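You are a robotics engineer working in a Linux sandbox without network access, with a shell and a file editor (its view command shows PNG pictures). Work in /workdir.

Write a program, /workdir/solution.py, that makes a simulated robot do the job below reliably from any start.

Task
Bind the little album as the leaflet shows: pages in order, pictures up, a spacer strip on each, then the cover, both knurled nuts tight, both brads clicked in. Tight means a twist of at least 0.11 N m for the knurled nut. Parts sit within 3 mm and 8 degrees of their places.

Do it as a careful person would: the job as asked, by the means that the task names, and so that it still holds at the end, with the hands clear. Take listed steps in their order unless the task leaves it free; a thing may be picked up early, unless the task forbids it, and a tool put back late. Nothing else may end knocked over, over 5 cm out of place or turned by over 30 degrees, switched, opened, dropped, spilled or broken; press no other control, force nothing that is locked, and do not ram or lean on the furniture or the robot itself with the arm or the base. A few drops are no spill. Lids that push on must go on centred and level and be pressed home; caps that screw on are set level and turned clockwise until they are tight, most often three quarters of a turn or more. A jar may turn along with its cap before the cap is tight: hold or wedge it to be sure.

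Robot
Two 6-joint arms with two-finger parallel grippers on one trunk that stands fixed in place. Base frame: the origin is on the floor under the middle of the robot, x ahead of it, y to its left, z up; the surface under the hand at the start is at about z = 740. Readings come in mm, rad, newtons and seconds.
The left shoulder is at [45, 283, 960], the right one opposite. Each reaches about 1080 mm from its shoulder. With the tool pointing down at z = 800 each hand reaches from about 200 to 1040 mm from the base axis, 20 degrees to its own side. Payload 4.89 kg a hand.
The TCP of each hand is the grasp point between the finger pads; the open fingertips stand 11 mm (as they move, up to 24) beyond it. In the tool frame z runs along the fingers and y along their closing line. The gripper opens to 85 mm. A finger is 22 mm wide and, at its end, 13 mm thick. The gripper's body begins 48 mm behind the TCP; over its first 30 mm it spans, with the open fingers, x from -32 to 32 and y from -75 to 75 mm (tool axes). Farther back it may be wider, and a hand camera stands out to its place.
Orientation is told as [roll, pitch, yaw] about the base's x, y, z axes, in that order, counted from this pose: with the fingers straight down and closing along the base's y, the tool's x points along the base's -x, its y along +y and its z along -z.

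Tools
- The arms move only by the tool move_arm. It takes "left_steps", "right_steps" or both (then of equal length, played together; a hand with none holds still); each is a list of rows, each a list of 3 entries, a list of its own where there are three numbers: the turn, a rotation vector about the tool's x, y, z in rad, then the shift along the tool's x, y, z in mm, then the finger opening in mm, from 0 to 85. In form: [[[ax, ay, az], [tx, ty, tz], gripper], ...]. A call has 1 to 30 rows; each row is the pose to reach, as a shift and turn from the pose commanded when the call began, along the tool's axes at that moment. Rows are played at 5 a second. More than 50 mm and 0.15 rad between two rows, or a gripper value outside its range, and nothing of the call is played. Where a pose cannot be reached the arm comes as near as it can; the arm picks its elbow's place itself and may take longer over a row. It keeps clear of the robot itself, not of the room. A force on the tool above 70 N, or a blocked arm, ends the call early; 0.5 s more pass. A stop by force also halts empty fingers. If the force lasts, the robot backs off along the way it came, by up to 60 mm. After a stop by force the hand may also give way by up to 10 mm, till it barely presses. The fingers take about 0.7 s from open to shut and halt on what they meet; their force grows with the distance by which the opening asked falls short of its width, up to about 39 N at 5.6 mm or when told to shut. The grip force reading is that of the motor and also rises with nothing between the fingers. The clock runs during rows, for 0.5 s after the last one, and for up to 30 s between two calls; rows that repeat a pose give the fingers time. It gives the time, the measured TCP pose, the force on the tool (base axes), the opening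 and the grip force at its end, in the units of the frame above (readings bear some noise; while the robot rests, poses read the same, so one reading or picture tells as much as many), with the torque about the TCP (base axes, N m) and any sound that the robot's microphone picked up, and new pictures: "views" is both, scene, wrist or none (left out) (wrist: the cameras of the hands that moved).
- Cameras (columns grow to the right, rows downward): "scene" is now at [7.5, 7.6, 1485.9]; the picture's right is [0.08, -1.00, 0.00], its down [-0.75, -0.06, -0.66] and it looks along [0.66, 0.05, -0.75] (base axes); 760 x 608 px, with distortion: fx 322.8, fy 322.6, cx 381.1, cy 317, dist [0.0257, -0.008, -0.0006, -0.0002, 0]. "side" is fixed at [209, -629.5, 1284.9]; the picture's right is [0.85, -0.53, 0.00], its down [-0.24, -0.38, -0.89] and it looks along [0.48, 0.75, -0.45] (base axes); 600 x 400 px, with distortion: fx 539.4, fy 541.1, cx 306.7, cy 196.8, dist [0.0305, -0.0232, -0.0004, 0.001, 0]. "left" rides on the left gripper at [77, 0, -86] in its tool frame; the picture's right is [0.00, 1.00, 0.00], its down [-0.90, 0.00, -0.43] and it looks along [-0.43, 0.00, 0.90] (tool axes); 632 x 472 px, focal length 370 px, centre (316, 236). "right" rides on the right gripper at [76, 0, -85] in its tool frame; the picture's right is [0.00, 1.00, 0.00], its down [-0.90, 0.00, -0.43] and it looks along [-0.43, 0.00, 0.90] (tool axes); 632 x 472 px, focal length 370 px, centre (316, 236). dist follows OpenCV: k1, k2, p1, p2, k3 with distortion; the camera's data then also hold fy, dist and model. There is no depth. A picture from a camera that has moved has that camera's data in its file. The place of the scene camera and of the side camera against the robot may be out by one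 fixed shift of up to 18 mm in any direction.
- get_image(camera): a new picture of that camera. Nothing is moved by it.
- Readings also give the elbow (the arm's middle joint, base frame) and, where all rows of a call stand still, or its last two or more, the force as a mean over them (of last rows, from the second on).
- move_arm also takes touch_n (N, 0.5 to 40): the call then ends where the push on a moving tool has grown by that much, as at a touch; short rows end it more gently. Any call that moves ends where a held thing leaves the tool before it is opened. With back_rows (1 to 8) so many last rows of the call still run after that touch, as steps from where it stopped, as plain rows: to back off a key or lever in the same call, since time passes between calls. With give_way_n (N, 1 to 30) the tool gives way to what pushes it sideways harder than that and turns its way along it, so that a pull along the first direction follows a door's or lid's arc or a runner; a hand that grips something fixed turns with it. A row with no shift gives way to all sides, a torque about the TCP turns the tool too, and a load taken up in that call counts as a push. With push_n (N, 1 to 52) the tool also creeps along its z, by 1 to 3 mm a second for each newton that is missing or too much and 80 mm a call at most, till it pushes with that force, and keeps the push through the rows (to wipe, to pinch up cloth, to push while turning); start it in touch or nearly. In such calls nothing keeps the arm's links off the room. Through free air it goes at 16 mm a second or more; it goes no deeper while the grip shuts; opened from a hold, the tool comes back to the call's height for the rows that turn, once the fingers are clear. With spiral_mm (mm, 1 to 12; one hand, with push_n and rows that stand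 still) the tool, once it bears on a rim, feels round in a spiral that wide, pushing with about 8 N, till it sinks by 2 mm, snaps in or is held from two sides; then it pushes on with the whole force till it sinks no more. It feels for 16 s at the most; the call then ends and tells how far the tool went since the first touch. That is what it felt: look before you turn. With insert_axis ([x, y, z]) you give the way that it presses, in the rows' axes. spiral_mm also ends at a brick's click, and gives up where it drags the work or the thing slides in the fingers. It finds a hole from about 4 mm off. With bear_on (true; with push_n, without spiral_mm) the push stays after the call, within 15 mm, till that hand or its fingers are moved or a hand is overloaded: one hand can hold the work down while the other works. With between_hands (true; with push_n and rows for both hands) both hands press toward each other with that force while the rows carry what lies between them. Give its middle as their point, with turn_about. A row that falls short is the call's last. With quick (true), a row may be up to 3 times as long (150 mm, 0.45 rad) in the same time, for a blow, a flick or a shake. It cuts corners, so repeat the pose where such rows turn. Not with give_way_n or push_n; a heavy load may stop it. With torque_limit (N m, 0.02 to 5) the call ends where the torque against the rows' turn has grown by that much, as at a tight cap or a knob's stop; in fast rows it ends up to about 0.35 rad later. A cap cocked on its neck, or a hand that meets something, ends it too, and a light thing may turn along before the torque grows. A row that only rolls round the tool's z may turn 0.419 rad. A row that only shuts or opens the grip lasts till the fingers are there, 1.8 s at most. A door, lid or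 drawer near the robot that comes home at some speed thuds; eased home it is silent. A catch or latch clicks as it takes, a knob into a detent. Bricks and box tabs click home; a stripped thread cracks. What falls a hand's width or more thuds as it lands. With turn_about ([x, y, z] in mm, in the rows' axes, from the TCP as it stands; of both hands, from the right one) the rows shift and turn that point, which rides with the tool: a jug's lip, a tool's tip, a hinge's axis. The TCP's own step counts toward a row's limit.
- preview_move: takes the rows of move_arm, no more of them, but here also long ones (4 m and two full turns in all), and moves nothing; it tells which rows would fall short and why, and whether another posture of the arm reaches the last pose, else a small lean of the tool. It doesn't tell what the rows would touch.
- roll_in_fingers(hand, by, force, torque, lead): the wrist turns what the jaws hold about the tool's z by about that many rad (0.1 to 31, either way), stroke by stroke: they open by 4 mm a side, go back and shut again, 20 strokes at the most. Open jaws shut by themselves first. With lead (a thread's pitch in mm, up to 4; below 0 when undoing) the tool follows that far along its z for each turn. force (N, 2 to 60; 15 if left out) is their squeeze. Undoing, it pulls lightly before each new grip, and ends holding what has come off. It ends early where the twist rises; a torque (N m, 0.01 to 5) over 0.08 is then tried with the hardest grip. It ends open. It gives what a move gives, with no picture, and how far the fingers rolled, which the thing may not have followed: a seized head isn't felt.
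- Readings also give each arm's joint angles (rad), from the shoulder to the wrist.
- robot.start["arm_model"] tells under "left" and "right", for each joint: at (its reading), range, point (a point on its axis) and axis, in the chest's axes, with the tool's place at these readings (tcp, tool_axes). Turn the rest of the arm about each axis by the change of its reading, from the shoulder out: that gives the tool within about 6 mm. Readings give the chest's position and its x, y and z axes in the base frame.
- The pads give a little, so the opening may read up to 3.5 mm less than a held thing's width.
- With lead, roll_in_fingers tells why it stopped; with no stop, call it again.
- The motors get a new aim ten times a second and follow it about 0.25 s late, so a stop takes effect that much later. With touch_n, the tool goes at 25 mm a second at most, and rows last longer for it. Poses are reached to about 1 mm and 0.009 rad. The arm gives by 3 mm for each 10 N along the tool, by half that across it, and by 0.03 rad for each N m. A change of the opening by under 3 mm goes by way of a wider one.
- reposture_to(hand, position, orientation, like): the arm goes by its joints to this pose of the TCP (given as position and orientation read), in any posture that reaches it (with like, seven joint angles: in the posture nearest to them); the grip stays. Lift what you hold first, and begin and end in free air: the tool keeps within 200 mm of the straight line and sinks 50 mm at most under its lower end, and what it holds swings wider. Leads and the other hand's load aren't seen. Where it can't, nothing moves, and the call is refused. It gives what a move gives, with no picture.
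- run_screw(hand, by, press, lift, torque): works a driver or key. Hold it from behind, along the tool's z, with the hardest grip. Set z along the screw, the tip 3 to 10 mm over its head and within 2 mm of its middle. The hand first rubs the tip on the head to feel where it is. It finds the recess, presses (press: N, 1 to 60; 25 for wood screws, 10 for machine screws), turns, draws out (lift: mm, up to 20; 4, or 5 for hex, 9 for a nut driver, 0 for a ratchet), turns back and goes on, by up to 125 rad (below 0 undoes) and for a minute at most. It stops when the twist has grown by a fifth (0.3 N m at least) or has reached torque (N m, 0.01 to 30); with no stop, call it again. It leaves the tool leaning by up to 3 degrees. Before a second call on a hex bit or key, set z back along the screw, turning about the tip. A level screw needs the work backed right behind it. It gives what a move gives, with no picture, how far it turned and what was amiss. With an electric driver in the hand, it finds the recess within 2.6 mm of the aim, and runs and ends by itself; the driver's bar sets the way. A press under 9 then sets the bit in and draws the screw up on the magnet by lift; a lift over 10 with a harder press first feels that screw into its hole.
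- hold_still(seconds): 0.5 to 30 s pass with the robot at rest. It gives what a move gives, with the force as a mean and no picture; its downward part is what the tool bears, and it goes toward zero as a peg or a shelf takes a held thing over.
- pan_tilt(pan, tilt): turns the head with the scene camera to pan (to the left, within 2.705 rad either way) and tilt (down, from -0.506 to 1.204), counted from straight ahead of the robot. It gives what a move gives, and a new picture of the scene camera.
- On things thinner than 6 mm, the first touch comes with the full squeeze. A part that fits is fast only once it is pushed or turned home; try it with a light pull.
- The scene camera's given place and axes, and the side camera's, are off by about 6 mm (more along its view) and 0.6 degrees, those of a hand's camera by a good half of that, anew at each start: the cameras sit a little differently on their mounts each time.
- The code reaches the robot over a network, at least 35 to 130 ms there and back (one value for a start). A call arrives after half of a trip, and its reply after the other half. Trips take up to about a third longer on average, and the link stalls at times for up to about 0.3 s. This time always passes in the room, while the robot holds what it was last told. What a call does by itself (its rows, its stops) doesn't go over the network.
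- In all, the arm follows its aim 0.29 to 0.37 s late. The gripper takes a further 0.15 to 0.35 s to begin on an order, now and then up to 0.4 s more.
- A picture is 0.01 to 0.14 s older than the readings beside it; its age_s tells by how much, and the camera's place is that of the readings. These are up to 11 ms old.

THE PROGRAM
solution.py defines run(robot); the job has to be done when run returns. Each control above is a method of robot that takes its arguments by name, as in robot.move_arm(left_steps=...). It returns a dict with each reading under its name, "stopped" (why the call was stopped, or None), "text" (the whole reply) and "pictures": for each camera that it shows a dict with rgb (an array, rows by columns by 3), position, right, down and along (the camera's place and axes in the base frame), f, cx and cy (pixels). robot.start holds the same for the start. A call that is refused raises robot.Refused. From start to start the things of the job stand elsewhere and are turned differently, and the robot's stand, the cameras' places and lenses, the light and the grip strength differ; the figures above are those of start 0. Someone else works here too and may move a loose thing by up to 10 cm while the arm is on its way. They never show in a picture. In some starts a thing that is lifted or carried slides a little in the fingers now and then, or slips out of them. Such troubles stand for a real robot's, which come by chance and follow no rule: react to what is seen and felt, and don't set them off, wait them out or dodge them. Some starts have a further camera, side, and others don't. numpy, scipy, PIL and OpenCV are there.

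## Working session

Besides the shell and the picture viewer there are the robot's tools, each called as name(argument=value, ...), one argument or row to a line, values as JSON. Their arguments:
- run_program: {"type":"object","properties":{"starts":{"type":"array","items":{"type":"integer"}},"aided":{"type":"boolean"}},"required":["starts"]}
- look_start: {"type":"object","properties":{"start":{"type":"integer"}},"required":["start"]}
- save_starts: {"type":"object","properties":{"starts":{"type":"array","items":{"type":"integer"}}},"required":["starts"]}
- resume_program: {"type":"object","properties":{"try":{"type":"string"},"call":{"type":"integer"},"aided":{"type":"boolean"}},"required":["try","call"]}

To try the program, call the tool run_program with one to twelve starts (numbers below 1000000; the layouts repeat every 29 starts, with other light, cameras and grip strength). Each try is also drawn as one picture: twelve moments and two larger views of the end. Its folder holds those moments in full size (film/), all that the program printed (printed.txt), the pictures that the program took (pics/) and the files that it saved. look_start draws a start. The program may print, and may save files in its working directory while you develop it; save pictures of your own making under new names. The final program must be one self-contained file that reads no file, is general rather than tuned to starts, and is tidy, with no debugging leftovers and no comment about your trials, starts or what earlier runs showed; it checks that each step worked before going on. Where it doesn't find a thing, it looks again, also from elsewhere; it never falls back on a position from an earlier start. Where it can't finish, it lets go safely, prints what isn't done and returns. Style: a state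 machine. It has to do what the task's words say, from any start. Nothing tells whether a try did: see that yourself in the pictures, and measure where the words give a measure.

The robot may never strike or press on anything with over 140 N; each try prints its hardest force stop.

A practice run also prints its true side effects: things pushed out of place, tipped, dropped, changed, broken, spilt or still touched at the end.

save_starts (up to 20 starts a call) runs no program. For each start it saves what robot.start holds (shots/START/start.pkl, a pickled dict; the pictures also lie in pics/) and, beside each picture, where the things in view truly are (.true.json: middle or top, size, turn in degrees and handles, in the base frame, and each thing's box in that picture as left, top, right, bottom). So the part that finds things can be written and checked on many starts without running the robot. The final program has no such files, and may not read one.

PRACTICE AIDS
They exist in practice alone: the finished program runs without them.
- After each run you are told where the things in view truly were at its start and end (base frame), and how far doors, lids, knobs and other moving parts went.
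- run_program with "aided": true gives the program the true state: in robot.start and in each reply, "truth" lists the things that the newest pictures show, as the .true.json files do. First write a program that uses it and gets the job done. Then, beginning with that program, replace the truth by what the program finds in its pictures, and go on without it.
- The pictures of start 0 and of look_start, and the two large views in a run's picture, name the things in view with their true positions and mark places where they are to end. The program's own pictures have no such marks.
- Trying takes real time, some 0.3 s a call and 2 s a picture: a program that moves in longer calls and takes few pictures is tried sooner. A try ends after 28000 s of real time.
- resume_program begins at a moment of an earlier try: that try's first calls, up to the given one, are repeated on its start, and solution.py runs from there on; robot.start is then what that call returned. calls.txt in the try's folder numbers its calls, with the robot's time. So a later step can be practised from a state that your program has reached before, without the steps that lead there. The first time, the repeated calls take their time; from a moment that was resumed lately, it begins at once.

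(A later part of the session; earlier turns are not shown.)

View /workdir/tmp/m.png

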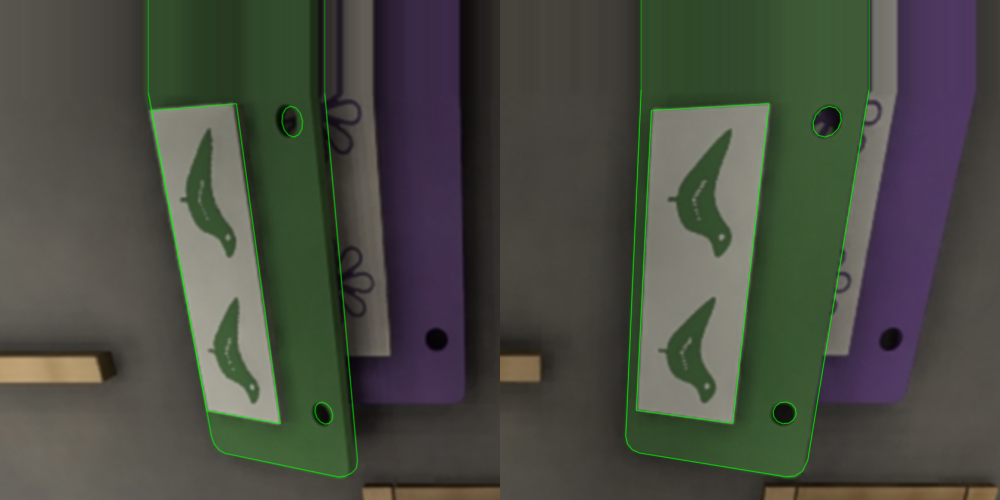

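```bash
cd /workdir && wc -l src/*.py && cat src/p1_geometry.py src/p2_models.py
```

```text
   63 src/dev_record.py
   93 src/p1_geometry.py
  267 src/p2_models.py
  358 src/p3_vision.py
  186 src/p4_arm.py
  229 src/p5_plans.py
  469 src/p6_job.py
 1665 total
import enum
import itertools
import math
from dataclasses import dataclass, field

import cv2
import numpy as np
from scipy.optimize import least_squares, minimize
from scipy.spatial.transform import Rotation

# ---------------------------------------------------------------------------
# Geometry: poses are 4 x 4 matrices, lengths are mm, angles are rad.
# ---------------------------------------------------------------------------

UP = np.array([0.0, 0.0, 1.0])
DOWN_AXES = np.diag([-1.0, 1.0, -1.0])
inv = np.linalg.inv
norm = np.linalg.norm


def pose(position=(0, 0, 0), axes=np.eye(3)):
    result = np.eye(4)
    result[:3, :3], result[:3, 3] = axes, position
    return result


def turn(vector):
    return cv2.Rodrigues(np.array(vector, float))[0]


def turn_vector(axes):
    return Rotation.from_matrix(axes[:3, :3]).as_rotvec()


def spin(angle):
    return turn([0, 0, angle])


def nudge(six):
    """A small motion: a shift in mm, then a turn in hundredths of a radian."""
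    return pose(six[:3], turn(np.asarray(six[3:6]) / 100))


def shifted(frame, shift):
    return pose(frame[:3, 3] + shift, frame[:3, :3])


def at_height(frame, z):
    return shifted(frame, UP * (z - frame[2, 3]))


def apply(frame, points):
    return np.asarray(points, float) @ frame[:3, :3].T + frame[:3, 3]


def unit(vector):
    return np.asarray(vector, float) / max(norm(vector), 1e-9)


def wrap(angle, period=2 * math.pi):
    return (angle + period / 2) % period - period / 2


def tilt(frame):
    return math.acos(np.clip(frame[2, 2], -1, 1))


def swing(start, end):
    """The shortest turn, as a vector, that takes one direction to another."""
    axis = np.cross(start, end)
    return unit(axis) * math.atan2(norm(axis), np.dot(start, end))


def heading(frame):
    """How far a frame is turned about its z once that is swung upright."""
    level = turn(swing(frame[:3, 2], UP)) @ frame[:3, :3]
    return math.atan2(level[1, 0], level[0, 0])


def hand_axes(yaw, lean_x=0.0, lean_y=0.0):
    return turn([lean_x, lean_y, 0]) @ spin(yaw) @ DOWN_AXES


def hand_angles(frame):
    """The inverse of hand_axes."""
    axes = frame[:3, :3] @ DOWN_AXES
    return np.array([heading(axes), *swing(UP, axes[:, 2])[:2]])


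def corners(xs, ys, zs):
    return np.array(list(itertools.product(xs, ys, zs)), float)


# ---------------------------------------------------------------------------
# The kit. Places are in the board's frame: the origin is under the middle of
# the back cover, on the felt; x points to the leaflet and y to the pages.
# ---------------------------------------------------------------------------

TABLE_HEIGHT, BOARD_THICKNESS = 740.0, 9.0
BOARD_X, BOARD_Y = (-205.0, 125.0), (-360.0, 360.0)
TABLE_FRONT, TABLE_RIGHT = -235.0, -505.0
POSTS, POST_TOP = ((20.0, -36.0), (20.0, 36.0)), 58.0
BRAD_HOLES = ((-14.0, -41.0), (-14.0, 41.0))
BACK_COVER_TOP, LAYER, COVER_TOP = 5.5, 7.0, 46.0
THREAD_START, THREAD_PITCH = 51.3, 0.8
RAIL_TOP = 9.0
PAGE_RESTS = {"red page": (-32, 295), "yellow page": (-135, 152), "blue page": (71, 152),
              "green page": (-135, 295), "purple page": (-32, 152), "front cover": (71, 295)}

# Boxes are (x, y, size in x, size in y, bottom, top).
PEGS = [(x, y, 18, 8, 0, 9) for x in (-150, -92, -34, 24, 82) for y in (-106, -198)]
BLOCK = (-80, -286, 24, 80, 0, 12)
JIG = ([(side * 33.85, 0, 9.8, 131.5, 0, 4.7) for side in (-1, 1)]
       + [(0, side * 60.85, 77.5, 9.8, 0, 4.7) for side in (-1, 1)])
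RAILS = [(x, y + side * 45, 42, 8, 0, RAIL_TOP) for x, y in PAGE_RESTS.values() for side in (-1, 1)]
BOARD_RIM = ([(x, 0, 0.1, 720, -BOARD_THICKNESS, 0) for x in BOARD_X]
             + [(-40, y, 330, 0.1, -BOARD_THICKNESS, 0) for y in BOARD_Y])
WOODWORK = PEGS + [BLOCK] + JIG + RAILS + BOARD_RIM
BACK_COVER = (0, 0, 57, 111, 0, BACK_COVER_TOP)
POST_BOXES = [(x, y, 5, 5, 0, POST_TOP) for x, y in POSTS]

# Tints are (log red / green, log green / blue), less the felt's.
WOOD, BRASS, TEAL = (0.14, 0.28), (0.2, 0.73), (-0.38, -0.22)
PINK, YELLOW, ORANGE = (0.4, -0.22), (0.12, 0.82), (0.55, 0.75)


def box_corners(box, margin=0.0):
    x, y, size_x, size_y, bottom, top = box
    half_x, half_y = size_x / 2 + margin, size_y / 2 + margin
    return corners((x - half_x, x + half_x), (y - half_y, y + half_y), (bottom, top))


def box_sides(box):
    x, y, size_x, size_y, bottom, top = box
    return ([(x + side * size_x / 2, y, 0.1, size_y, bottom, top) for side in (-1, 1)]
            + [(x, y + side * size_y / 2, size_x, 0.1, bottom, top) for side in (-1, 1)])


def circle(x, y, radius, heights, count=12):
    angles = np.arange(count) * 2 * math.pi / count
    return np.array([[x + radius * math.cos(a), y + radius * math.sin(a), z] for z in heights for a in angles])


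def plate(size_x, size_y, radius, heights, x=0.0):
    """The corners of a plate with rounded corners."""
    reach_x, reach_y = size_x / 2 - radius, size_y / 2 - radius
    return np.vstack([circle(x + sx * reach_x, sy * reach_y, radius, heights) for sx in (-1, 1) for sy in (-1, 1)])


def two_sides(xs, ys, bottom, top):
    return corners(xs, ys, np.linspace(bottom, top, 3))


@dataclass(eq=False)
class Handle:
    """Where the fingers may take a part."""
    skin: np.ndarray        # points that the pads may touch
    spare: float            # how far over the lowest of them the fingertips stay
    axis: int = 0           # the axis of a flat part along which the fingers shut
    raised: bool = False    # whether it stands on the part's face, so that the fingertips cannot pass it


@dataclass(eq=False)
class Kind:
    """A sort of part. Its frame is in the middle of its body, with z up and y along it."""
    name: str
    family: str
    tints: tuple        # one for each colour of the model
    solids: list        # (corners of a convex piece, index of its tint)
    marks: list         # corners of each hole or picture in the top face
    handles: list
    rest: float         # the frame's height over what the part stands on

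    @property
    def flat(self):
        return self.family in ("page", "strip")

    @property
    def skin(self):
        return self.handles[0].skin

    @property
    def points(self):
        return np.vstack([self.skin] + [piece for piece, _ in self.solids])


def long_sides(width, thickness):
    return Handle(two_sides((-width / 2, width / 2), np.arange(-54, 54.1, 2), -thickness / 2, thickness / 2), spare=-2.0)


def page_kind(name, tint, thickness, picture, handles=()):
    top = thickness / 2
    holes = [circle(x, y, 3.2, [top]) for x, y in POSTS]
    return Kind(name, "page", (tint,), [(plate(56, 110, 5, (-top, top)), 0)], holes + [picture],
                [long_sides(56, thickness), *handles], rest=top)


PHOTO = plate(30, 80, 0.1, [5.3], x=-8.5)
PHOTO_HANDLES = [Handle(two_sides((-23.5, 6.5), np.arange(-40, 40.1, 2), 1.6, 5.3), spare=0.2, raised=True),
                 Handle(two_sides(np.arange(-23.5, 6.6, 2), (-40, 40), 1.6, 5.3), spare=0.2, axis=1, raised=True)]
PAGES = [page_kind(name, tint, 3.2, PHOTO, PHOTO_HANDLES) for name, tint in (
    ("red page", (0.75, -0.02)), ("yellow page", YELLOW), ("blue page", (-0.35, -0.52)),
    ("green page", (-0.4, 0.43)), ("purple page", (0.26, -0.57)))]
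YELLOW_PAGE = PAGES[1]
COVER = page_kind("front cover", TEAL, 5.6, plate(24, 56, 0.1, [3], x=-11))
STRIP = Kind("spacer strip", "strip", (WOOD,), [(plate(16, 110, 3, (-2, 2)), 0)],
             [circle(0, y, 3.2, [2]) for _, y in POSTS], [long_sides(16, 4)], rest=2.0)
# The nut is drawn wider at the top, since its bright face spreads in a picture and its dark foot fades.
NUT = Kind("knurled nut", "nut", (BRASS,), [(np.vstack([circle(0, 0, 12.7, [6], 24), circle(0, 0, 11.1, [-6], 24)]), 0)],
           [circle(0, 0, 2.75, [6.2])], [Handle(circle(0, 0, 11.2, np.linspace(-6, 6, 7), 36), spare=3.0)], rest=6.0)
PETAL_AXES = circle(0, 0, 6.7, [0], 6)[:, [1, 0]]
PETALS = [np.vstack([circle(x, y, 3.5, [-5]), circle(x, y, 4, [3.7]), circle(x, y, 2.6, [5.2])]) for x, y in PETAL_AXES]
BRAD_EYE = np.vstack([circle(0, 0, 3.55, [5.3]), circle(0, 0, 2, [6])])
BRAD_PIN = np.vstack([circle(0, 0, 2, (-5, -8.5)), circle(0, 0, 1, [-10])])
BRAD_SKIN = np.vstack([circle(x, y, 3.7, np.linspace(-5, 4, 5)) for x, y in PETAL_AXES] + [BRAD_EYE])
BRAD = Kind("daisy brad", "brad", (PINK, YELLOW, ORANGE),
            [(petal, 0) for petal in PETALS] + [(BRAD_EYE, 1), (circle(0, 0, 4, [-5]), 1), (BRAD_PIN, 2)], [],
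            [Handle(BRAD_SKIN, spare=2.0)], rest=10.0)

LEAFLET_STEPS = [kind for page in PAGES for kind in (page, STRIP)] + [COVER, NUT, NUT, BRAD, BRAD]


def tip_reach(opening):
    """How far the fingertips stand beyond the TCP."""
    return float(np.interp(opening, [0, 8, 16, 23, 30, 40, 56, 70, 85],
                           [24.2, 24.3, 24.3, 24.0, 23.4, 22.4, 19.8, 16.0, 10.8]))


def finger_solids(opening):
    """The fingers and their links as convex pieces in the tool's frame."""
    half, tip, solids = opening / 2, tip_reach(opening), []
    for side in (-1, 1):
        solids.append(np.vstack([corners((-11.2, 11.2), (side * half, side * (half + 8)), (tip, tip - 38)),
                                 corners((-11.2, 11.2), [side * (half + 14)], (tip - 12, tip - 38))]))
        solids.append(np.vstack([corners((-14, 14), (side * (half + 6), side * (half + 28)), (tip - 30, tip - 45)),
                                 corners((-19.5, 19.5), (side * (half / 2 + 4), side * (0.6 * half + 48)), (-48, -36))]))
    return solids


HAND_BODY = np.vstack([corners((-32, 0, 32), (-70, -35, 0, 35, 70), (-48, -78)), corners((50, 102), (-26, 26), (-62, -110)),
                       circle(0, 0, 48, (-110, -160)), circle(0, 0, 70, (-200, -280))])


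def hand_points(opening, shut_to=None):
    """Points on the underside of the hand, with the way that the fingertips sweep as they shut."""
    half, tip, along = opening / 2, tip_reach(opening), np.linspace(-11, 11, 7)
    points = [corners(along, half + np.array([0, 4, 8, 11.8]), [tip]), corners(along, [half + 14], [tip - 14]),
              corners((-11, 11), (half, half + 12), (tip - 7, tip - 14, tip - 22)),
              corners((-14, 0, 14), (half + 18, half + 26), [tip - 32]), corners((-20, 0, 20), [0.6 * half + 48], [-36])]
    if shut_to is not None:
        for width in np.linspace(shut_to + 1.5, opening, 3):
            points.append(corners(along, (width / 2, width / 2 + 11), [tip_reach(width)]))
    points = np.vstack(points)
    return np.vstack([points, points * [1, -1, 1], HAND_BODY])


class Bench:
    """What stands on the table: the board with its fittings, the album so far and loose things."""

    ORIGIN, SHAPE = np.array([-330.0, -640.0]), (750, 1160)
    LOOSE_HEIGHT = 15.0

    def __init__(self):
        self.placed = []
        x, y = np.meshgrid(*(np.arange(n) + o for n, o in zip(self.SHAPE, self.ORIGIN)), indexing="ij")
        on_board = (abs(x - np.mean(BOARD_X)) < np.ptp(BOARD_X) / 2 + 0.5) & (abs(y) < BOARD_Y[1] + 0.5)
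        self.floor = np.where(on_board, 0.0, np.where(y < TABLE_RIGHT - 10, 10.0, -BOARD_THICKNESS))
        self.cells = np.dstack([x, y, self.floor]).astype(np.float32)
        self.leaflet = np.where(abs(y - 10) < 205, np.clip((x - 152) / 0.49, 0, 266) - BOARD_THICKNESS, -99.0)
        self.near_leaflet = np.where(abs(y - 28) < 245, np.clip((x - 138) / 0.49, 0, 270) - BOARD_THICKNESS, -99.0)
        self.loose = np.zeros(self.SHAPE, bool)
        self.refresh()

    def boxes(self, only=None):
        """The parts that are in place, or only those of one kind, as boxes."""
        boxes = []
        for kind, place in self.placed:
            if only in (None, kind):
                points = apply(place, np.vstack([kind.skin] + kind.marks))
                low, high = points.min(0), points.max(0)
                boxes.append((*(low + high)[:2] / 2, *(high - low + 2 * (not kind.flat))[:2], low[2], high[2]))
        return boxes

    def fixtures(self):
        return WOODWORK + [BACK_COVER] + POST_BOXES + self.boxes()

    def lookalikes(self, kind):
        """Fixed things that have the colour of this kind of part or may stand in front of it."""
        if kind is STRIP:
            return POST_BOXES + WOODWORK + [side for box in self.boxes(STRIP) for side in box_sides(box)[1:]]
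        if kind is NUT:
            return POST_BOXES + self.boxes(NUT) + [side for box in self.boxes(YELLOW_PAGE) for side in box_sides(box)]
        return POST_BOXES + self.boxes(kind)

    def seats(self, kind):
        """The poses in which the next part of this kind sits in the album."""
        layer = BACK_COVER_TOP + LAYER * len(self.boxes(STRIP))
        if kind is STRIP:
            return [pose([POSTS[0][0], 0, layer + LAYER - kind.rest], spin(yaw)) for yaw in (0, math.pi)]
        if kind.flat:
            return [pose([0, 0, layer + kind.rest])]
        spots, height = (POSTS, COVER_TOP + 6) if kind is NUT else (BRAD_HOLES, COVER_TOP + 5)
        return [pose([*spot, height], spin(k * math.pi / 3)) for spot in spots for k in range(6)
                if all(norm(place[:2, 3] - spot) > 5 for _, place in self.placed)]

    def refresh(self):
        """Rebuilds the height maps: of what is certain, of all that may be in the way, and of that with room around it."""
        self.fixed = np.maximum(self.floor, self.leaflet)
        for box in self.fixtures():
            (i0, j0, _), (i1, j1, _) = np.round(box_corners(box, 0.3)[[0, -1]] - [*self.ORIGIN, 0]).astype(int)
            patch = self.fixed[i0:i1 + 1, j0:j1 + 1]
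            np.maximum(patch, box[5], out=patch)
        self.cautious = np.maximum(np.maximum(self.fixed, self.near_leaflet), self.floor + self.LOOSE_HEIGHT * self.loose)
        self.roomy = cv2.dilate(np.maximum(self.cautious, self.LOOSE_HEIGHT).astype(np.float32), np.ones((41, 41)))

    def lookup(self, grid, points):
        index = np.round(np.asarray(points)[..., :2] - self.ORIGIN).astype(int)
        return grid[np.clip(index[..., 0], 0, self.SHAPE[0] - 1), np.clip(index[..., 1], 0, self.SHAPE[1] - 1)]

    def clearances(self, grid, frame, points):
        placed = apply(frame, points)
        return placed[:, 2] - self.lookup(grid, placed)

    def safe_height(self, frame, points):
        """The lowest height at which a frame can travel here with these points."""
        return frame[2, 3] + 8 - self.clearances(self.roomy, frame, points).min()

    def support(self, kind, place):
        """The height of what a part would stand on if it lay level at this place."""
        half_x, half_y = (kind.skin.max(axis=0)[:2] - 1.5) if kind.flat else (6, 6) if kind is NUT else (0, 0)
        sole = corners(np.linspace(-half_x, half_x, 5), np.linspace(-half_y, half_y, 25), [0])
        return float(self.lookup(self.fixed, apply(pose(place[:3, 3], spin(heading(place))), sole)).max())

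    def window(self, centre, radius):
        low, high = (np.clip(np.round(centre[:2] - self.ORIGIN + r), 0, self.SHAPE).astype(int) for r in (-radius, radius))
        return slice(low[0], high[0]), slice(low[1], high[1])

    def note_loose(self, views, centre, radius, but=None):
        """Marks as taken the spots where no view shows bare felt or table. but is a (kind, pose) to leave out."""
        window = self.window(centre, radius)
        points = self.cells[window] + np.float32([0, 0, 2.5])
        bare, foreign = np.zeros((2, *points.shape[:2]), bool)
        for view in views:
            known = view.cover([box_corners(box, 1.2) for box in self.fixtures()], grow=1)
            plain = norm(view.tints - np.float32([-0.02, -0.03]), axis=2) < 0.13
            if but:
                plain |= view.cover([apply(but[1], piece) for piece, _ in but[0].solids], grow=4)
            state = view.sample(np.where(view.free & plain, 1, 2 * (view.free & ~known)).astype(np.uint8), points)
            bare |= state == 1
            foreign |= state == 2
        taken = cv2.morphologyEx((foreign & ~bare).astype(np.uint8), cv2.MORPH_OPEN, np.ones((3, 3))) > 0
        self.loose[window] = np.where(bare | foreign, taken, self.loose[window])
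        self.refresh()

    @staticmethod
    def may_hold_parts(x, y):
        """Whether a spot is on the table and not behind the leaflet's foot."""
        return (x > TABLE_FRONT - 15) & (y > TABLE_RIGHT) & (y < 480) & (x < np.where(abs(y - 28) < 245, 157, 250))
```

```bash
cd /workdir && cat src/p3_vision.py
```

```text
# ---------------------------------------------------------------------------
# Seeing
# ---------------------------------------------------------------------------

def log_tints(image):
    logs = np.log(image.astype(np.float32) + 4)
    return logs[..., :2] - logs[..., 1:]


def likeness(tints, tint):
    """From 0 to 1: how much of a pixel is of this tint rather than grey."""
    size = norm(tint)
    along = tints @ np.float32(tint) / size ** 2
    across = abs(tints @ np.float32([tint[1], -tint[0]])) / size
    most = 1.8 if tint == WOOD else 3.0
    return (np.clip((along - 0.44) / 0.2, 0, 1) * np.clip((most - along) / 0.2, 0, 1)
            * np.clip((0.18 - across) / 0.05, 0, 1)).astype(np.float32)


def board_from_scene(picture):
    """Where the coloured pages on their rests put the board, and how many pages agree."""
    step, z = 4.0, TABLE_HEIGHT + BOARD_THICKNESS
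    xs, ys = np.arange(250, 1250, step), np.arange(-500, 800, step)
    points = corners(xs, ys, [z + RAIL_TOP]) - picture["position"]
    axes = np.array([picture["right"], picture["down"], picture["along"]])
    lens = np.array([[picture["f"], 0, picture["cx"]], [0, picture.get("fy", picture["f"]), picture["cy"]], [0, 0, 1]])
    rays = points @ axes.T
    rays[:, 2] = np.maximum(rays[:, 2], 0.5 * norm(rays[:, :2], axis=1))
    pixels = cv2.projectPoints(rays, np.zeros(3), np.zeros(3), lens, np.array(picture.get("dist", np.zeros(5))))[0]
    image = cv2.remap(picture["rgb"], pixels.reshape(len(xs), len(ys), 2).astype(np.float32), None, cv2.INTER_LINEAR)
    tints = log_tints(image)
    tints -= np.median(tints[image.min(axis=2) > 40], axis=0)
    shares = [np.minimum(cv2.blur(likeness(tints, kind.tints[0]), (28, 14)) / 0.5, 1.3) for kind in PAGES + [COVER]]
    best = (-1.0, None)
    for yaw in sorted(np.arange(-0.3, 0.31, 0.05), key=abs):
        offsets = [np.round(spin(yaw)[:2, :2] @ rest / step).astype(int) for rest in PAGE_RESTS.values()]
        votes = sum(np.roll(share, -offset, axis=(0, 1)) for share, offset in zip(shares, offsets))
        votes = cv2.GaussianBlur(votes, (0, 0), 1.5)
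        i, j = np.unravel_index(votes.argmax(), votes.shape)
        if votes[i, j] > best[0] + 0.15:
            best = (float(votes[i, j]), pose([xs[i], ys[j], z], spin(yaw)))
    return best


class View:
    """A hand camera's picture, with its place and with what the fingers leave free."""

    def __init__(self, arm):
        picture = arm.reply["pictures"][arm.side]
        self.arm, self.focal = arm, picture["f"]
        self.middle = np.array([picture["cx"], picture["cy"]]) - 0.5
        self.image = cv2.GaussianBlur(picture["rgb"].astype(np.float32), (0, 0), 0.6)
        self.hand_in_base = pose(arm.reply[arm.side + "_position"], camera_axes(picture) @ arm.stated_eye[:3, :3].T)
        self.width = arm.width
        self.update()

    def update(self):
        """Takes over the arm's present calibration."""
        self.hand = inv(self.arm.board) @ self.hand_in_base
        self.camera = self.hand @ self.arm.eye
        self.tints = log_tints(self.image) - self.arm.felt
        self.free = ~self.cover([apply(self.hand, piece) for piece in finger_solids(self.width)], grow=2)
        self.free[-75:, :50] = self.free[-75:, -50:] = False
        self.evidences = {}

    def project(self, points, camera=None):
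        camera = self.camera if camera is None else camera
        rays = (np.asarray(points) - camera[:3, 3]) @ camera[:3, :3]
        return rays[..., :2] / np.maximum(rays[..., 2:], 5.0) * self.focal + self.middle

    def sample(self, image, points):
        """An image's values at a grid of points; 0 outside it."""
        mode = cv2.INTER_NEAREST if image.dtype == np.uint8 else cv2.INTER_LINEAR
        return cv2.remap(image, self.project(points).astype(np.float32), None, mode)

    def cover(self, solids, grow=0):
        """The pixels that these convex pieces cover."""
        mask = np.zeros(self.image.shape[:2], np.uint8)
        for piece in solids:
            cv2.fillConvexPoly(mask, cv2.convexHull(np.round(self.project(piece)).astype(np.int32)), 1)
        return cv2.dilate(mask, np.ones((2 * grow + 1,) * 2, np.uint8)) > 0

    def evidence(self, kind, bench):
        """For each of a kind's tints where it shows, and how much each pixel counts."""
        if kind not in self.evidences:
            layers = np.dstack([likeness(self.tints, tint) for tint in kind.tints])
            body = layers[..., 0]
            if kind is NUT:
                body[(self.image[..., 1] > 225) & (self.tints[..., 1] > 0.15) & (self.tints[..., 0] < 0.08)] = 1
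            if kind in (NUT, STRIP):
                light = self.image[..., 0] * body
                around = cv2.morphologyEx(light, cv2.MORPH_CLOSE, cv2.getStructuringElement(cv2.MORPH_ELLIPSE, (25, 25)))
                body *= np.clip((self.image[..., 0] / (around + 1) - 0.6) / 0.2, 0, 1)
            hidden = self.cover([box_corners(box, 0.8) for box in bench.lookalikes(kind)], grow=1)
            self.evidences[kind] = layers, (self.free * ~hidden).astype(np.float32)
        return self.evidences[kind]


def camera_axes(picture):
    return Rotation.from_matrix(np.c_[picture["right"], picture["down"], picture["along"]]).as_matrix()


def top_edges(x, y, size_x, size_y, z, outward=1):
    """Points along a level rectangle, each with the direction that leads off the wood."""
    rows = []
    for axis, half, other in ((0, size_x / 2, size_y / 2), (1, size_y / 2, size_x / 2)):
        for side, offset in itertools.product((-1, 1), np.linspace(2.5 - other, other - 2.5, max(2, round(other / 1.8)))):
            row = np.array([x, y, z, 0, 0, 0], float)
            row[[axis, 1 - axis, 3 + axis]] += side * half, offset, side * outward
            rows.append(row)
    return np.array(rows)


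BOARD_EDGES = np.vstack([top_edges(0, 0, 77.5, 131.5, 4.7), top_edges(0, 0, 57.9, 111.9, 4.7, -1)]
                        + [top_edges(x, y, size_x - 0.2, size_y - 0.2, top) for x, y, size_x, size_y, _, top in PEGS + [BLOCK]])


def find_edges(view, camera, free, reach):
    """Looks for the woodwork's top edges within reach pixels of where they should show."""
    points, outward = BOARD_EDGES[:, :3], BOARD_EDGES[:, 3:]
    pixels = view.project(points, camera)
    along = view.project(points + 0.3 * np.cross(UP, outward), camera) - pixels
    normals = np.c_[along[:, 1], -along[:, 0]] / (norm(along, axis=1)[:, None] + 1e-9)
    normals *= np.sign(((view.project(points + 0.3 * outward, camera) - pixels) * normals).sum(1))[:, None]
    steps = np.arange(-reach - 2.5, reach + 2.6, 0.5)
    line = (pixels[:, None] + normals[:, None] * steps[None, :, None]).astype(np.float32)
    seen = cv2.remap(free.astype(np.uint8), line, None, cv2.INTER_NEAREST).all(axis=1)
    profile = cv2.remap(view.image, line, None, cv2.INTER_LINEAR)
    wood = cv2.remap(likeness(view.tints, WOOD), line, None, cv2.INTER_LINEAR)[:, :-8]
    light = profile.sum(axis=2)
    drop = (light[:, 3:-5] - light[:, 5:-3]) / math.sqrt(3)
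    peak = (drop >= np.roll(drop, 1, axis=1)) & (drop > np.roll(drop, -1, axis=1))
    bright = (light[:, :-8] / (light.max(axis=1, keepdims=True) + 1)) ** 4
    merit = peak * drop * wood * bright / (1 + (steps[4:-4] / (1.5 * reach)) ** 2)
    rows, best = np.arange(len(points)), np.clip(merit.argmax(axis=1), 1, merit.shape[1] - 2)
    before, at, after = (drop[rows, best + k] for k in (-1, 0, 1))
    offset = steps[4:-4][best] + 0.25 * np.clip((before - after) / np.minimum(before - 2 * at + after, -1e-6), -1, 1)
    found = seen & (merit[rows, best] > 3)
    return points[found], (pixels + normals * offset[:, None])[found], normals[found]


def board_shift(four):
    return nudge([*four[:3], 0, 0, four[3]])


def fit_board(views, bench, spread, reaches):
    """Fits the camera's mount (6 numbers) and the board's place (4) to the woodwork's edges.

    spread tells how far each number may be off. Returns the numbers, how many edges fit and their share."""
    def cameras(x):
        return [inv(board_shift(x[6:])) @ view.camera @ nudge(x[:6]) for view in views]

    def misses(x):
        return np.concatenate([((view.project(points, camera) - pixels) * normals).sum(1)
                               for view, camera, (points, pixels, normals) in zip(views, cameras(x), edges)])

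    free = [view.free & ~view.cover([box_corners(box) for box in bench.boxes()]) for view in views]
    x = np.zeros(10)
    for reach in reaches:
        edges = [find_edges(view, camera, mask, reach) for view, camera, mask in zip(views, cameras(x), free)]
        scaled = least_squares(lambda s: np.r_[misses(s * spread), 0.3 * s], x / spread, loss="soft_l1" if reach > 4 else "cauchy",
                               f_scale=max(0.3, reach / 8), x_scale=1 / np.maximum(spread, 0.1), max_nfev=15).x
        x = scaled * spread
    good = abs(misses(x)) < 0.7
    return x, int(good.sum()), good.mean() if len(good) else 0.0


def best_match(maps, templates):
    """For each cell the best score of any template on any map, and which map and template gave it."""
    scores = np.array([[cv2.filter2D(values, -1, template, borderType=cv2.BORDER_REPLICATE) for template in templates]
                       for values in maps]).reshape(-1, *maps[0].shape)
    return scores.max(axis=0), np.divmod(scores.argmax(axis=0), len(templates))


def jig_from_view(view):
    """The shift of the board that lays the jig and the pegs on the wood in a view."""
    step, xs, ys = 1.5, np.arange(-240, 240.1, 1.5), np.arange(-300, 300.1, 1.5)
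    grid = corners(xs, ys, [5]).reshape(len(xs), len(ys), 3)
    wood = view.sample(likeness(view.tints, WOOD) * view.free, grid).astype(np.float32)
    teal = view.sample(likeness(view.tints, TEAL) * view.free, grid).astype(np.float32)
    yaws, local = np.arange(-0.15, 0.151, 0.025), corners(*[np.arange(-84, 84.1, step)] * 2, [0]).reshape(113, 113, 3)
    templates = []
    for yaw in yaws:
        x, y, _ = np.moveaxis(abs(local @ spin(yaw)), 2, 0)
        inside, rim = (x < 28) & (y < 55), (x > 29) & (x < 38.5) & (y < 65.5) | (y > 56) & (y < 65.5) & (x < 38.5)
        templates.append(np.float32(rim / rim.sum() - inside / inside.sum()) / 2)
    score, (_, which) = best_match([wood - teal], templates)
    i, j = np.unravel_index(score.argmax(), score.shape)
    return float(score[i, j]), pose([xs[i], ys[j], 0], spin(yaws[which[i, j]]))


def footprint_template(kind, yaw, step):
    """Weights that add up a kind's tint over its footprint and take off what lies around it."""
    reach = step * math.ceil((70 if kind.flat else 22) / step)
    axis = np.arange(-reach, reach + 0.1, step)
    x, y, _ = np.moveaxis(corners(axis, axis, [0]).reshape(len(axis), len(axis), 3) @ spin(yaw), 2, 0)
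    if kind is STRIP:
        inside, around = (abs(x) < 5.5) & (abs(y) < 53), (abs(x) > 12) & (abs(x) < 18) & (abs(y) < 53) | (abs(x) < 6) & (abs(y) > 58)
    elif kind.flat:
        inside = (abs(x) < 27) & (abs(y) < 54) & ((x > 12) | (abs(y) > 44))
        around = (abs(x) < 36) & (abs(y) < 63) & ((abs(x) > 31) | (abs(y) > 58)) | (abs(x + 8) < 12) & (abs(y) < 30)
    else:
        inside, around = np.hypot(x, y) < 9, abs(np.hypot(x, y) - 19) < 3
    return np.float32(inside / inside.sum() - (0.4 if kind.flat else 0.8) * around / around.sum())


def spot(kind, views, bench, centre, radius, heights):
    """Likely poses of parts of a kind at one of these heights, the best first, as (score, pose)."""
    step = 2.0 if kind.flat else 1.5
    cells = bench.cells[bench.window(centre, radius)]
    xs, ys = (np.arange(cells[0, 0, k], cells[-1, -1, k], step) for k in (0, 1))
    grid = corners(xs, ys, [0]).reshape(len(xs), len(ys), 3)
    allowed = bench.may_hold_parts(grid[..., 0], grid[..., 1])

    def mosaic(z):
        total, weights = np.full(grid.shape[:2], 0.3e-4), np.full(grid.shape[:2], 1e-4)
        for view in views:
            layers, weight = view.evidence(kind, bench)
            shown = layers[..., 0] if kind is not BRAD else cv2.morphologyEx(layers[..., 0], cv2.MORPH_CLOSE, np.ones((9, 9)))
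            nearness = (300 / norm(grid - view.camera[:3, 3], axis=2)) ** 8
            total += nearness * view.sample(shown * weight, grid + UP * z)
            weights += nearness * view.sample(weight, grid + UP * z)
        return np.float32(total / weights)

    maps = [mosaic(z) for z in heights]
    yaws = np.arange(0, math.pi * (1 if kind is STRIP else 2), math.pi / 30 if kind is STRIP else math.pi / 18) if kind.flat else [0.0]
    score, (which_map, which_yaw) = best_match(maps, [footprint_template(kind, yaw, step) for yaw in yaws])
    score[~allowed] = 0
    found = []
    while score.max() > 0.42 and len(found) < 10:
        i, j = np.unravel_index(score.argmax(), score.shape)
        place = pose([xs[i], ys[j], heights[which_map[i, j]]], spin(yaws[which_yaw[i, j]]))
        found.append((float(score[i, j]), place))
        x, y, _ = np.moveaxis(abs(apply(inv(place), grid)), 2, 0)
        score[(x < (18 if kind is STRIP else 60)) & (y < 85) if kind.flat else np.hypot(x, y) < 21] = 0
    return found


class Matcher:
    """Draws a part's model into some views and moves it until it covers the part's tints."""

    FINE = 3

    def __init__(self, kind, views, bench, near):
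        self.kind, self.patches = kind, []
        self.pieces = [piece for piece, _ in kind.solids] + kind.marks
        self.points, self.splits = np.vstack(self.pieces), np.cumsum([len(piece) for piece in self.pieces])[:-1]
        self.middles = np.array([piece.mean(axis=0) for piece, _ in kind.solids])
        for view in views:
            layers, weight = view.evidence(kind, bench)
            pixels = view.project(apply(near, self.points))
            margin = 12 * view.focal / norm(near[:3, 3] - view.camera[:3, 3])
            (u0, v0), (u1, v1) = (np.clip(np.round(edge), 0, weight.shape[::-1]).astype(int)
                                  for edge in (pixels.min(axis=0) - margin, pixels.max(axis=0) + margin))
            if u1 - u0 > 15 and v1 - v0 > 15:
                self.patches.append((view, np.array([u0, v0]), layers[v0:v1, u0:u1], weight[v0:v1, u0:u1, None]))

    def draw(self, place, view, corner, shape):
        pixels = (view.project(apply(place, self.points)) - corner + 0.5) * self.FINE - 0.5
        hulls = [cv2.convexHull(piece) for piece in np.split(np.round(pixels * 16).astype(np.int32), self.splits)]
        eye = apply(inv(place), view.camera[:3, 3])
        canvas = np.zeros((shape[0] * self.FINE, shape[1] * self.FINE, shape[2]), np.uint8)
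        for k in np.argsort(-norm(self.middles - eye, axis=1)):
            cv2.fillConvexPoly(canvas, hulls[k], (255 * np.eye(3)[self.kind.solids[k][1]]).tolist(), shift=4)
        if eye[2] > 0:
            for hull in hulls[len(self.middles):]:
                cv2.fillConvexPoly(canvas, hull, 0, shift=4)
        return cv2.resize(canvas, shape[1::-1], interpolation=cv2.INTER_AREA).reshape(shape) * np.float32(1 / 255)

    def misses(self, place, blur):
        """The blurred difference between drawing and pictures, thinned out to match the blur."""
        skip = max(1, int(blur))
        parts = [cv2.GaussianBlur((self.draw(place, view, corner, layers.shape) - layers) * weight, (0, 0), blur)
                 for view, corner, layers, weight in self.patches]
        return np.concatenate([part[::skip, ::skip].ravel() for part in parts] + [[0.0]]) * skip

    def cost(self, place, blur=1.0):
        return float(np.square(self.misses(place, blur)).sum())

    def refine(self, place, spread, blurs=(4, 2, 1), axes=None):
        """Gauss-Newton. spread tells how far each of the six numbers of a nudge, in these axes, may go."""
        pivot = pose(place[:3, 3], place[:3, :3] if axes is None else axes)
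        spread = np.asarray(spread, float)
        moving, x = np.flatnonzero(spread), np.zeros(6)
        probes = np.array([0.4, 0.4, 0.6, 1, 3, 1] if self.kind.flat else [0.4, 0.4, 0.6, 5, 5, 5])

        def moved(six):
            return pivot @ nudge(six) @ inv(pivot) @ place

        def total(six, residual):
            return residual @ residual + np.square(six[moving] / spread[moving]).sum()

        for blur in blurs:
            residual = self.misses(moved(x), blur)
            for _ in range(5):
                slopes = np.array([(self.misses(moved(x + np.eye(6)[k] * probes[k]), blur) - residual) / probes[k] for k in moving])
                stiffness = np.diag(1 / spread[moving] ** 2)
                change = np.zeros(6)
                change[moving] = -np.linalg.solve(slopes @ slopes.T + stiffness, slopes @ residual + stiffness @ x[moving])
                trials = [(x + share * change, self.misses(moved(x + share * change), blur)) for share in (0.5, 1, 2)]
                best = min(trials, key=lambda trial: total(*trial))
                gain = total(x, residual) - total(*best)
                if gain > 0:
                    x, residual = best
                if gain < 0.004 * total(x, residual):
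                    break
        return moved(x)

    def agreement(self, place):
        """The share of the model that shows its tints, in the worst view that sees enough of it."""
        shares = []
        for view, corner, layers, weight in self.patches:
            drawn = self.draw(place, view, corner, layers.shape).sum(axis=2, keepdims=True)
            if (drawn * weight).sum() > 0.3 * drawn.sum() + 30:
                shares.append((drawn * weight * layers.max(axis=2, keepdims=True)).sum() / (drawn * weight).sum())
        return float(min(shares, default=0.0))


def attitudes(kind, place):
    """Poses to start from: the ways that a part may lie."""
    if kind.flat:
        turns = [(0.25, 0, 0), (0.6, 0, 0), (0, 0.8, 0)] + [(0, 0.35, 0)] * (kind is not STRIP)
        return [place] + [place @ pose(axes=turn(side * np.array(vector))) for vector in turns for side in (-1, 1)]
    leans = [(0.0, 0.0)] + [(lean, k * 2 * math.pi / count) for lean, count in ((0.55, 8), (1.05, 10), (1.57, 12)) for k in range(count)]
    if kind is BRAD:
        leans += [(math.pi - lean, way) for lean, way in leans if lean < 1.5]
    spins = np.arange(3) * math.pi / 9 if kind is BRAD else [0.0]
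    return [pose(place[:3, 3], spin(way) @ turn([lean, 0, 0]) @ spin(twist)) for lean, way in leans for twist in spins]


def levelled(place, z):
    return pose([*place[:2, 3], z], spin(heading(place)))


@dataclass
class Sighting:
    """A part as it was seen: its pose, whether it lies level, and how well the model fits."""
    place: np.ndarray
    level: bool
    agreement: float


def fit_part(kind, views, bench, rough, search=True):
    """The pose of the part near a rough one, from views that show it from different sides."""
    matcher = Matcher(kind, views, bench, rough)
    spread = [10, 10, 10, 30, 60, 20] if kind.flat else [10, 10, 10, 60, 60, 0 if kind is NUT else 60]
    starts = sorted(attitudes(kind, rough), key=lambda place: matcher.cost(place, 2))[:5] if search else []
    fits = [matcher.refine(place, spread, (4, 2)) for place in starts + [rough]]
    place = matcher.refine(min(fits, key=matcher.cost), spread, (1,))
    if kind in (STRIP, NUT) and place[2, 2] < 0:
        place = place @ pose(axes=turn([0, math.pi, 0]))
    height = bench.support(kind, place) + kind.rest
    pitched = kind.flat and abs(place[2, 1]) > 0.035
    level = abs(height - place[2, 3]) < 3 and not pitched and tilt(place) < (0.45 if kind is STRIP else 0.22)
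    if level:
        place = matcher.refine(levelled(place, height), [5, 5, 0, 0, 0, spread[5]], (1,))
    return Sighting(place, level, matcher.agreement(place))
```

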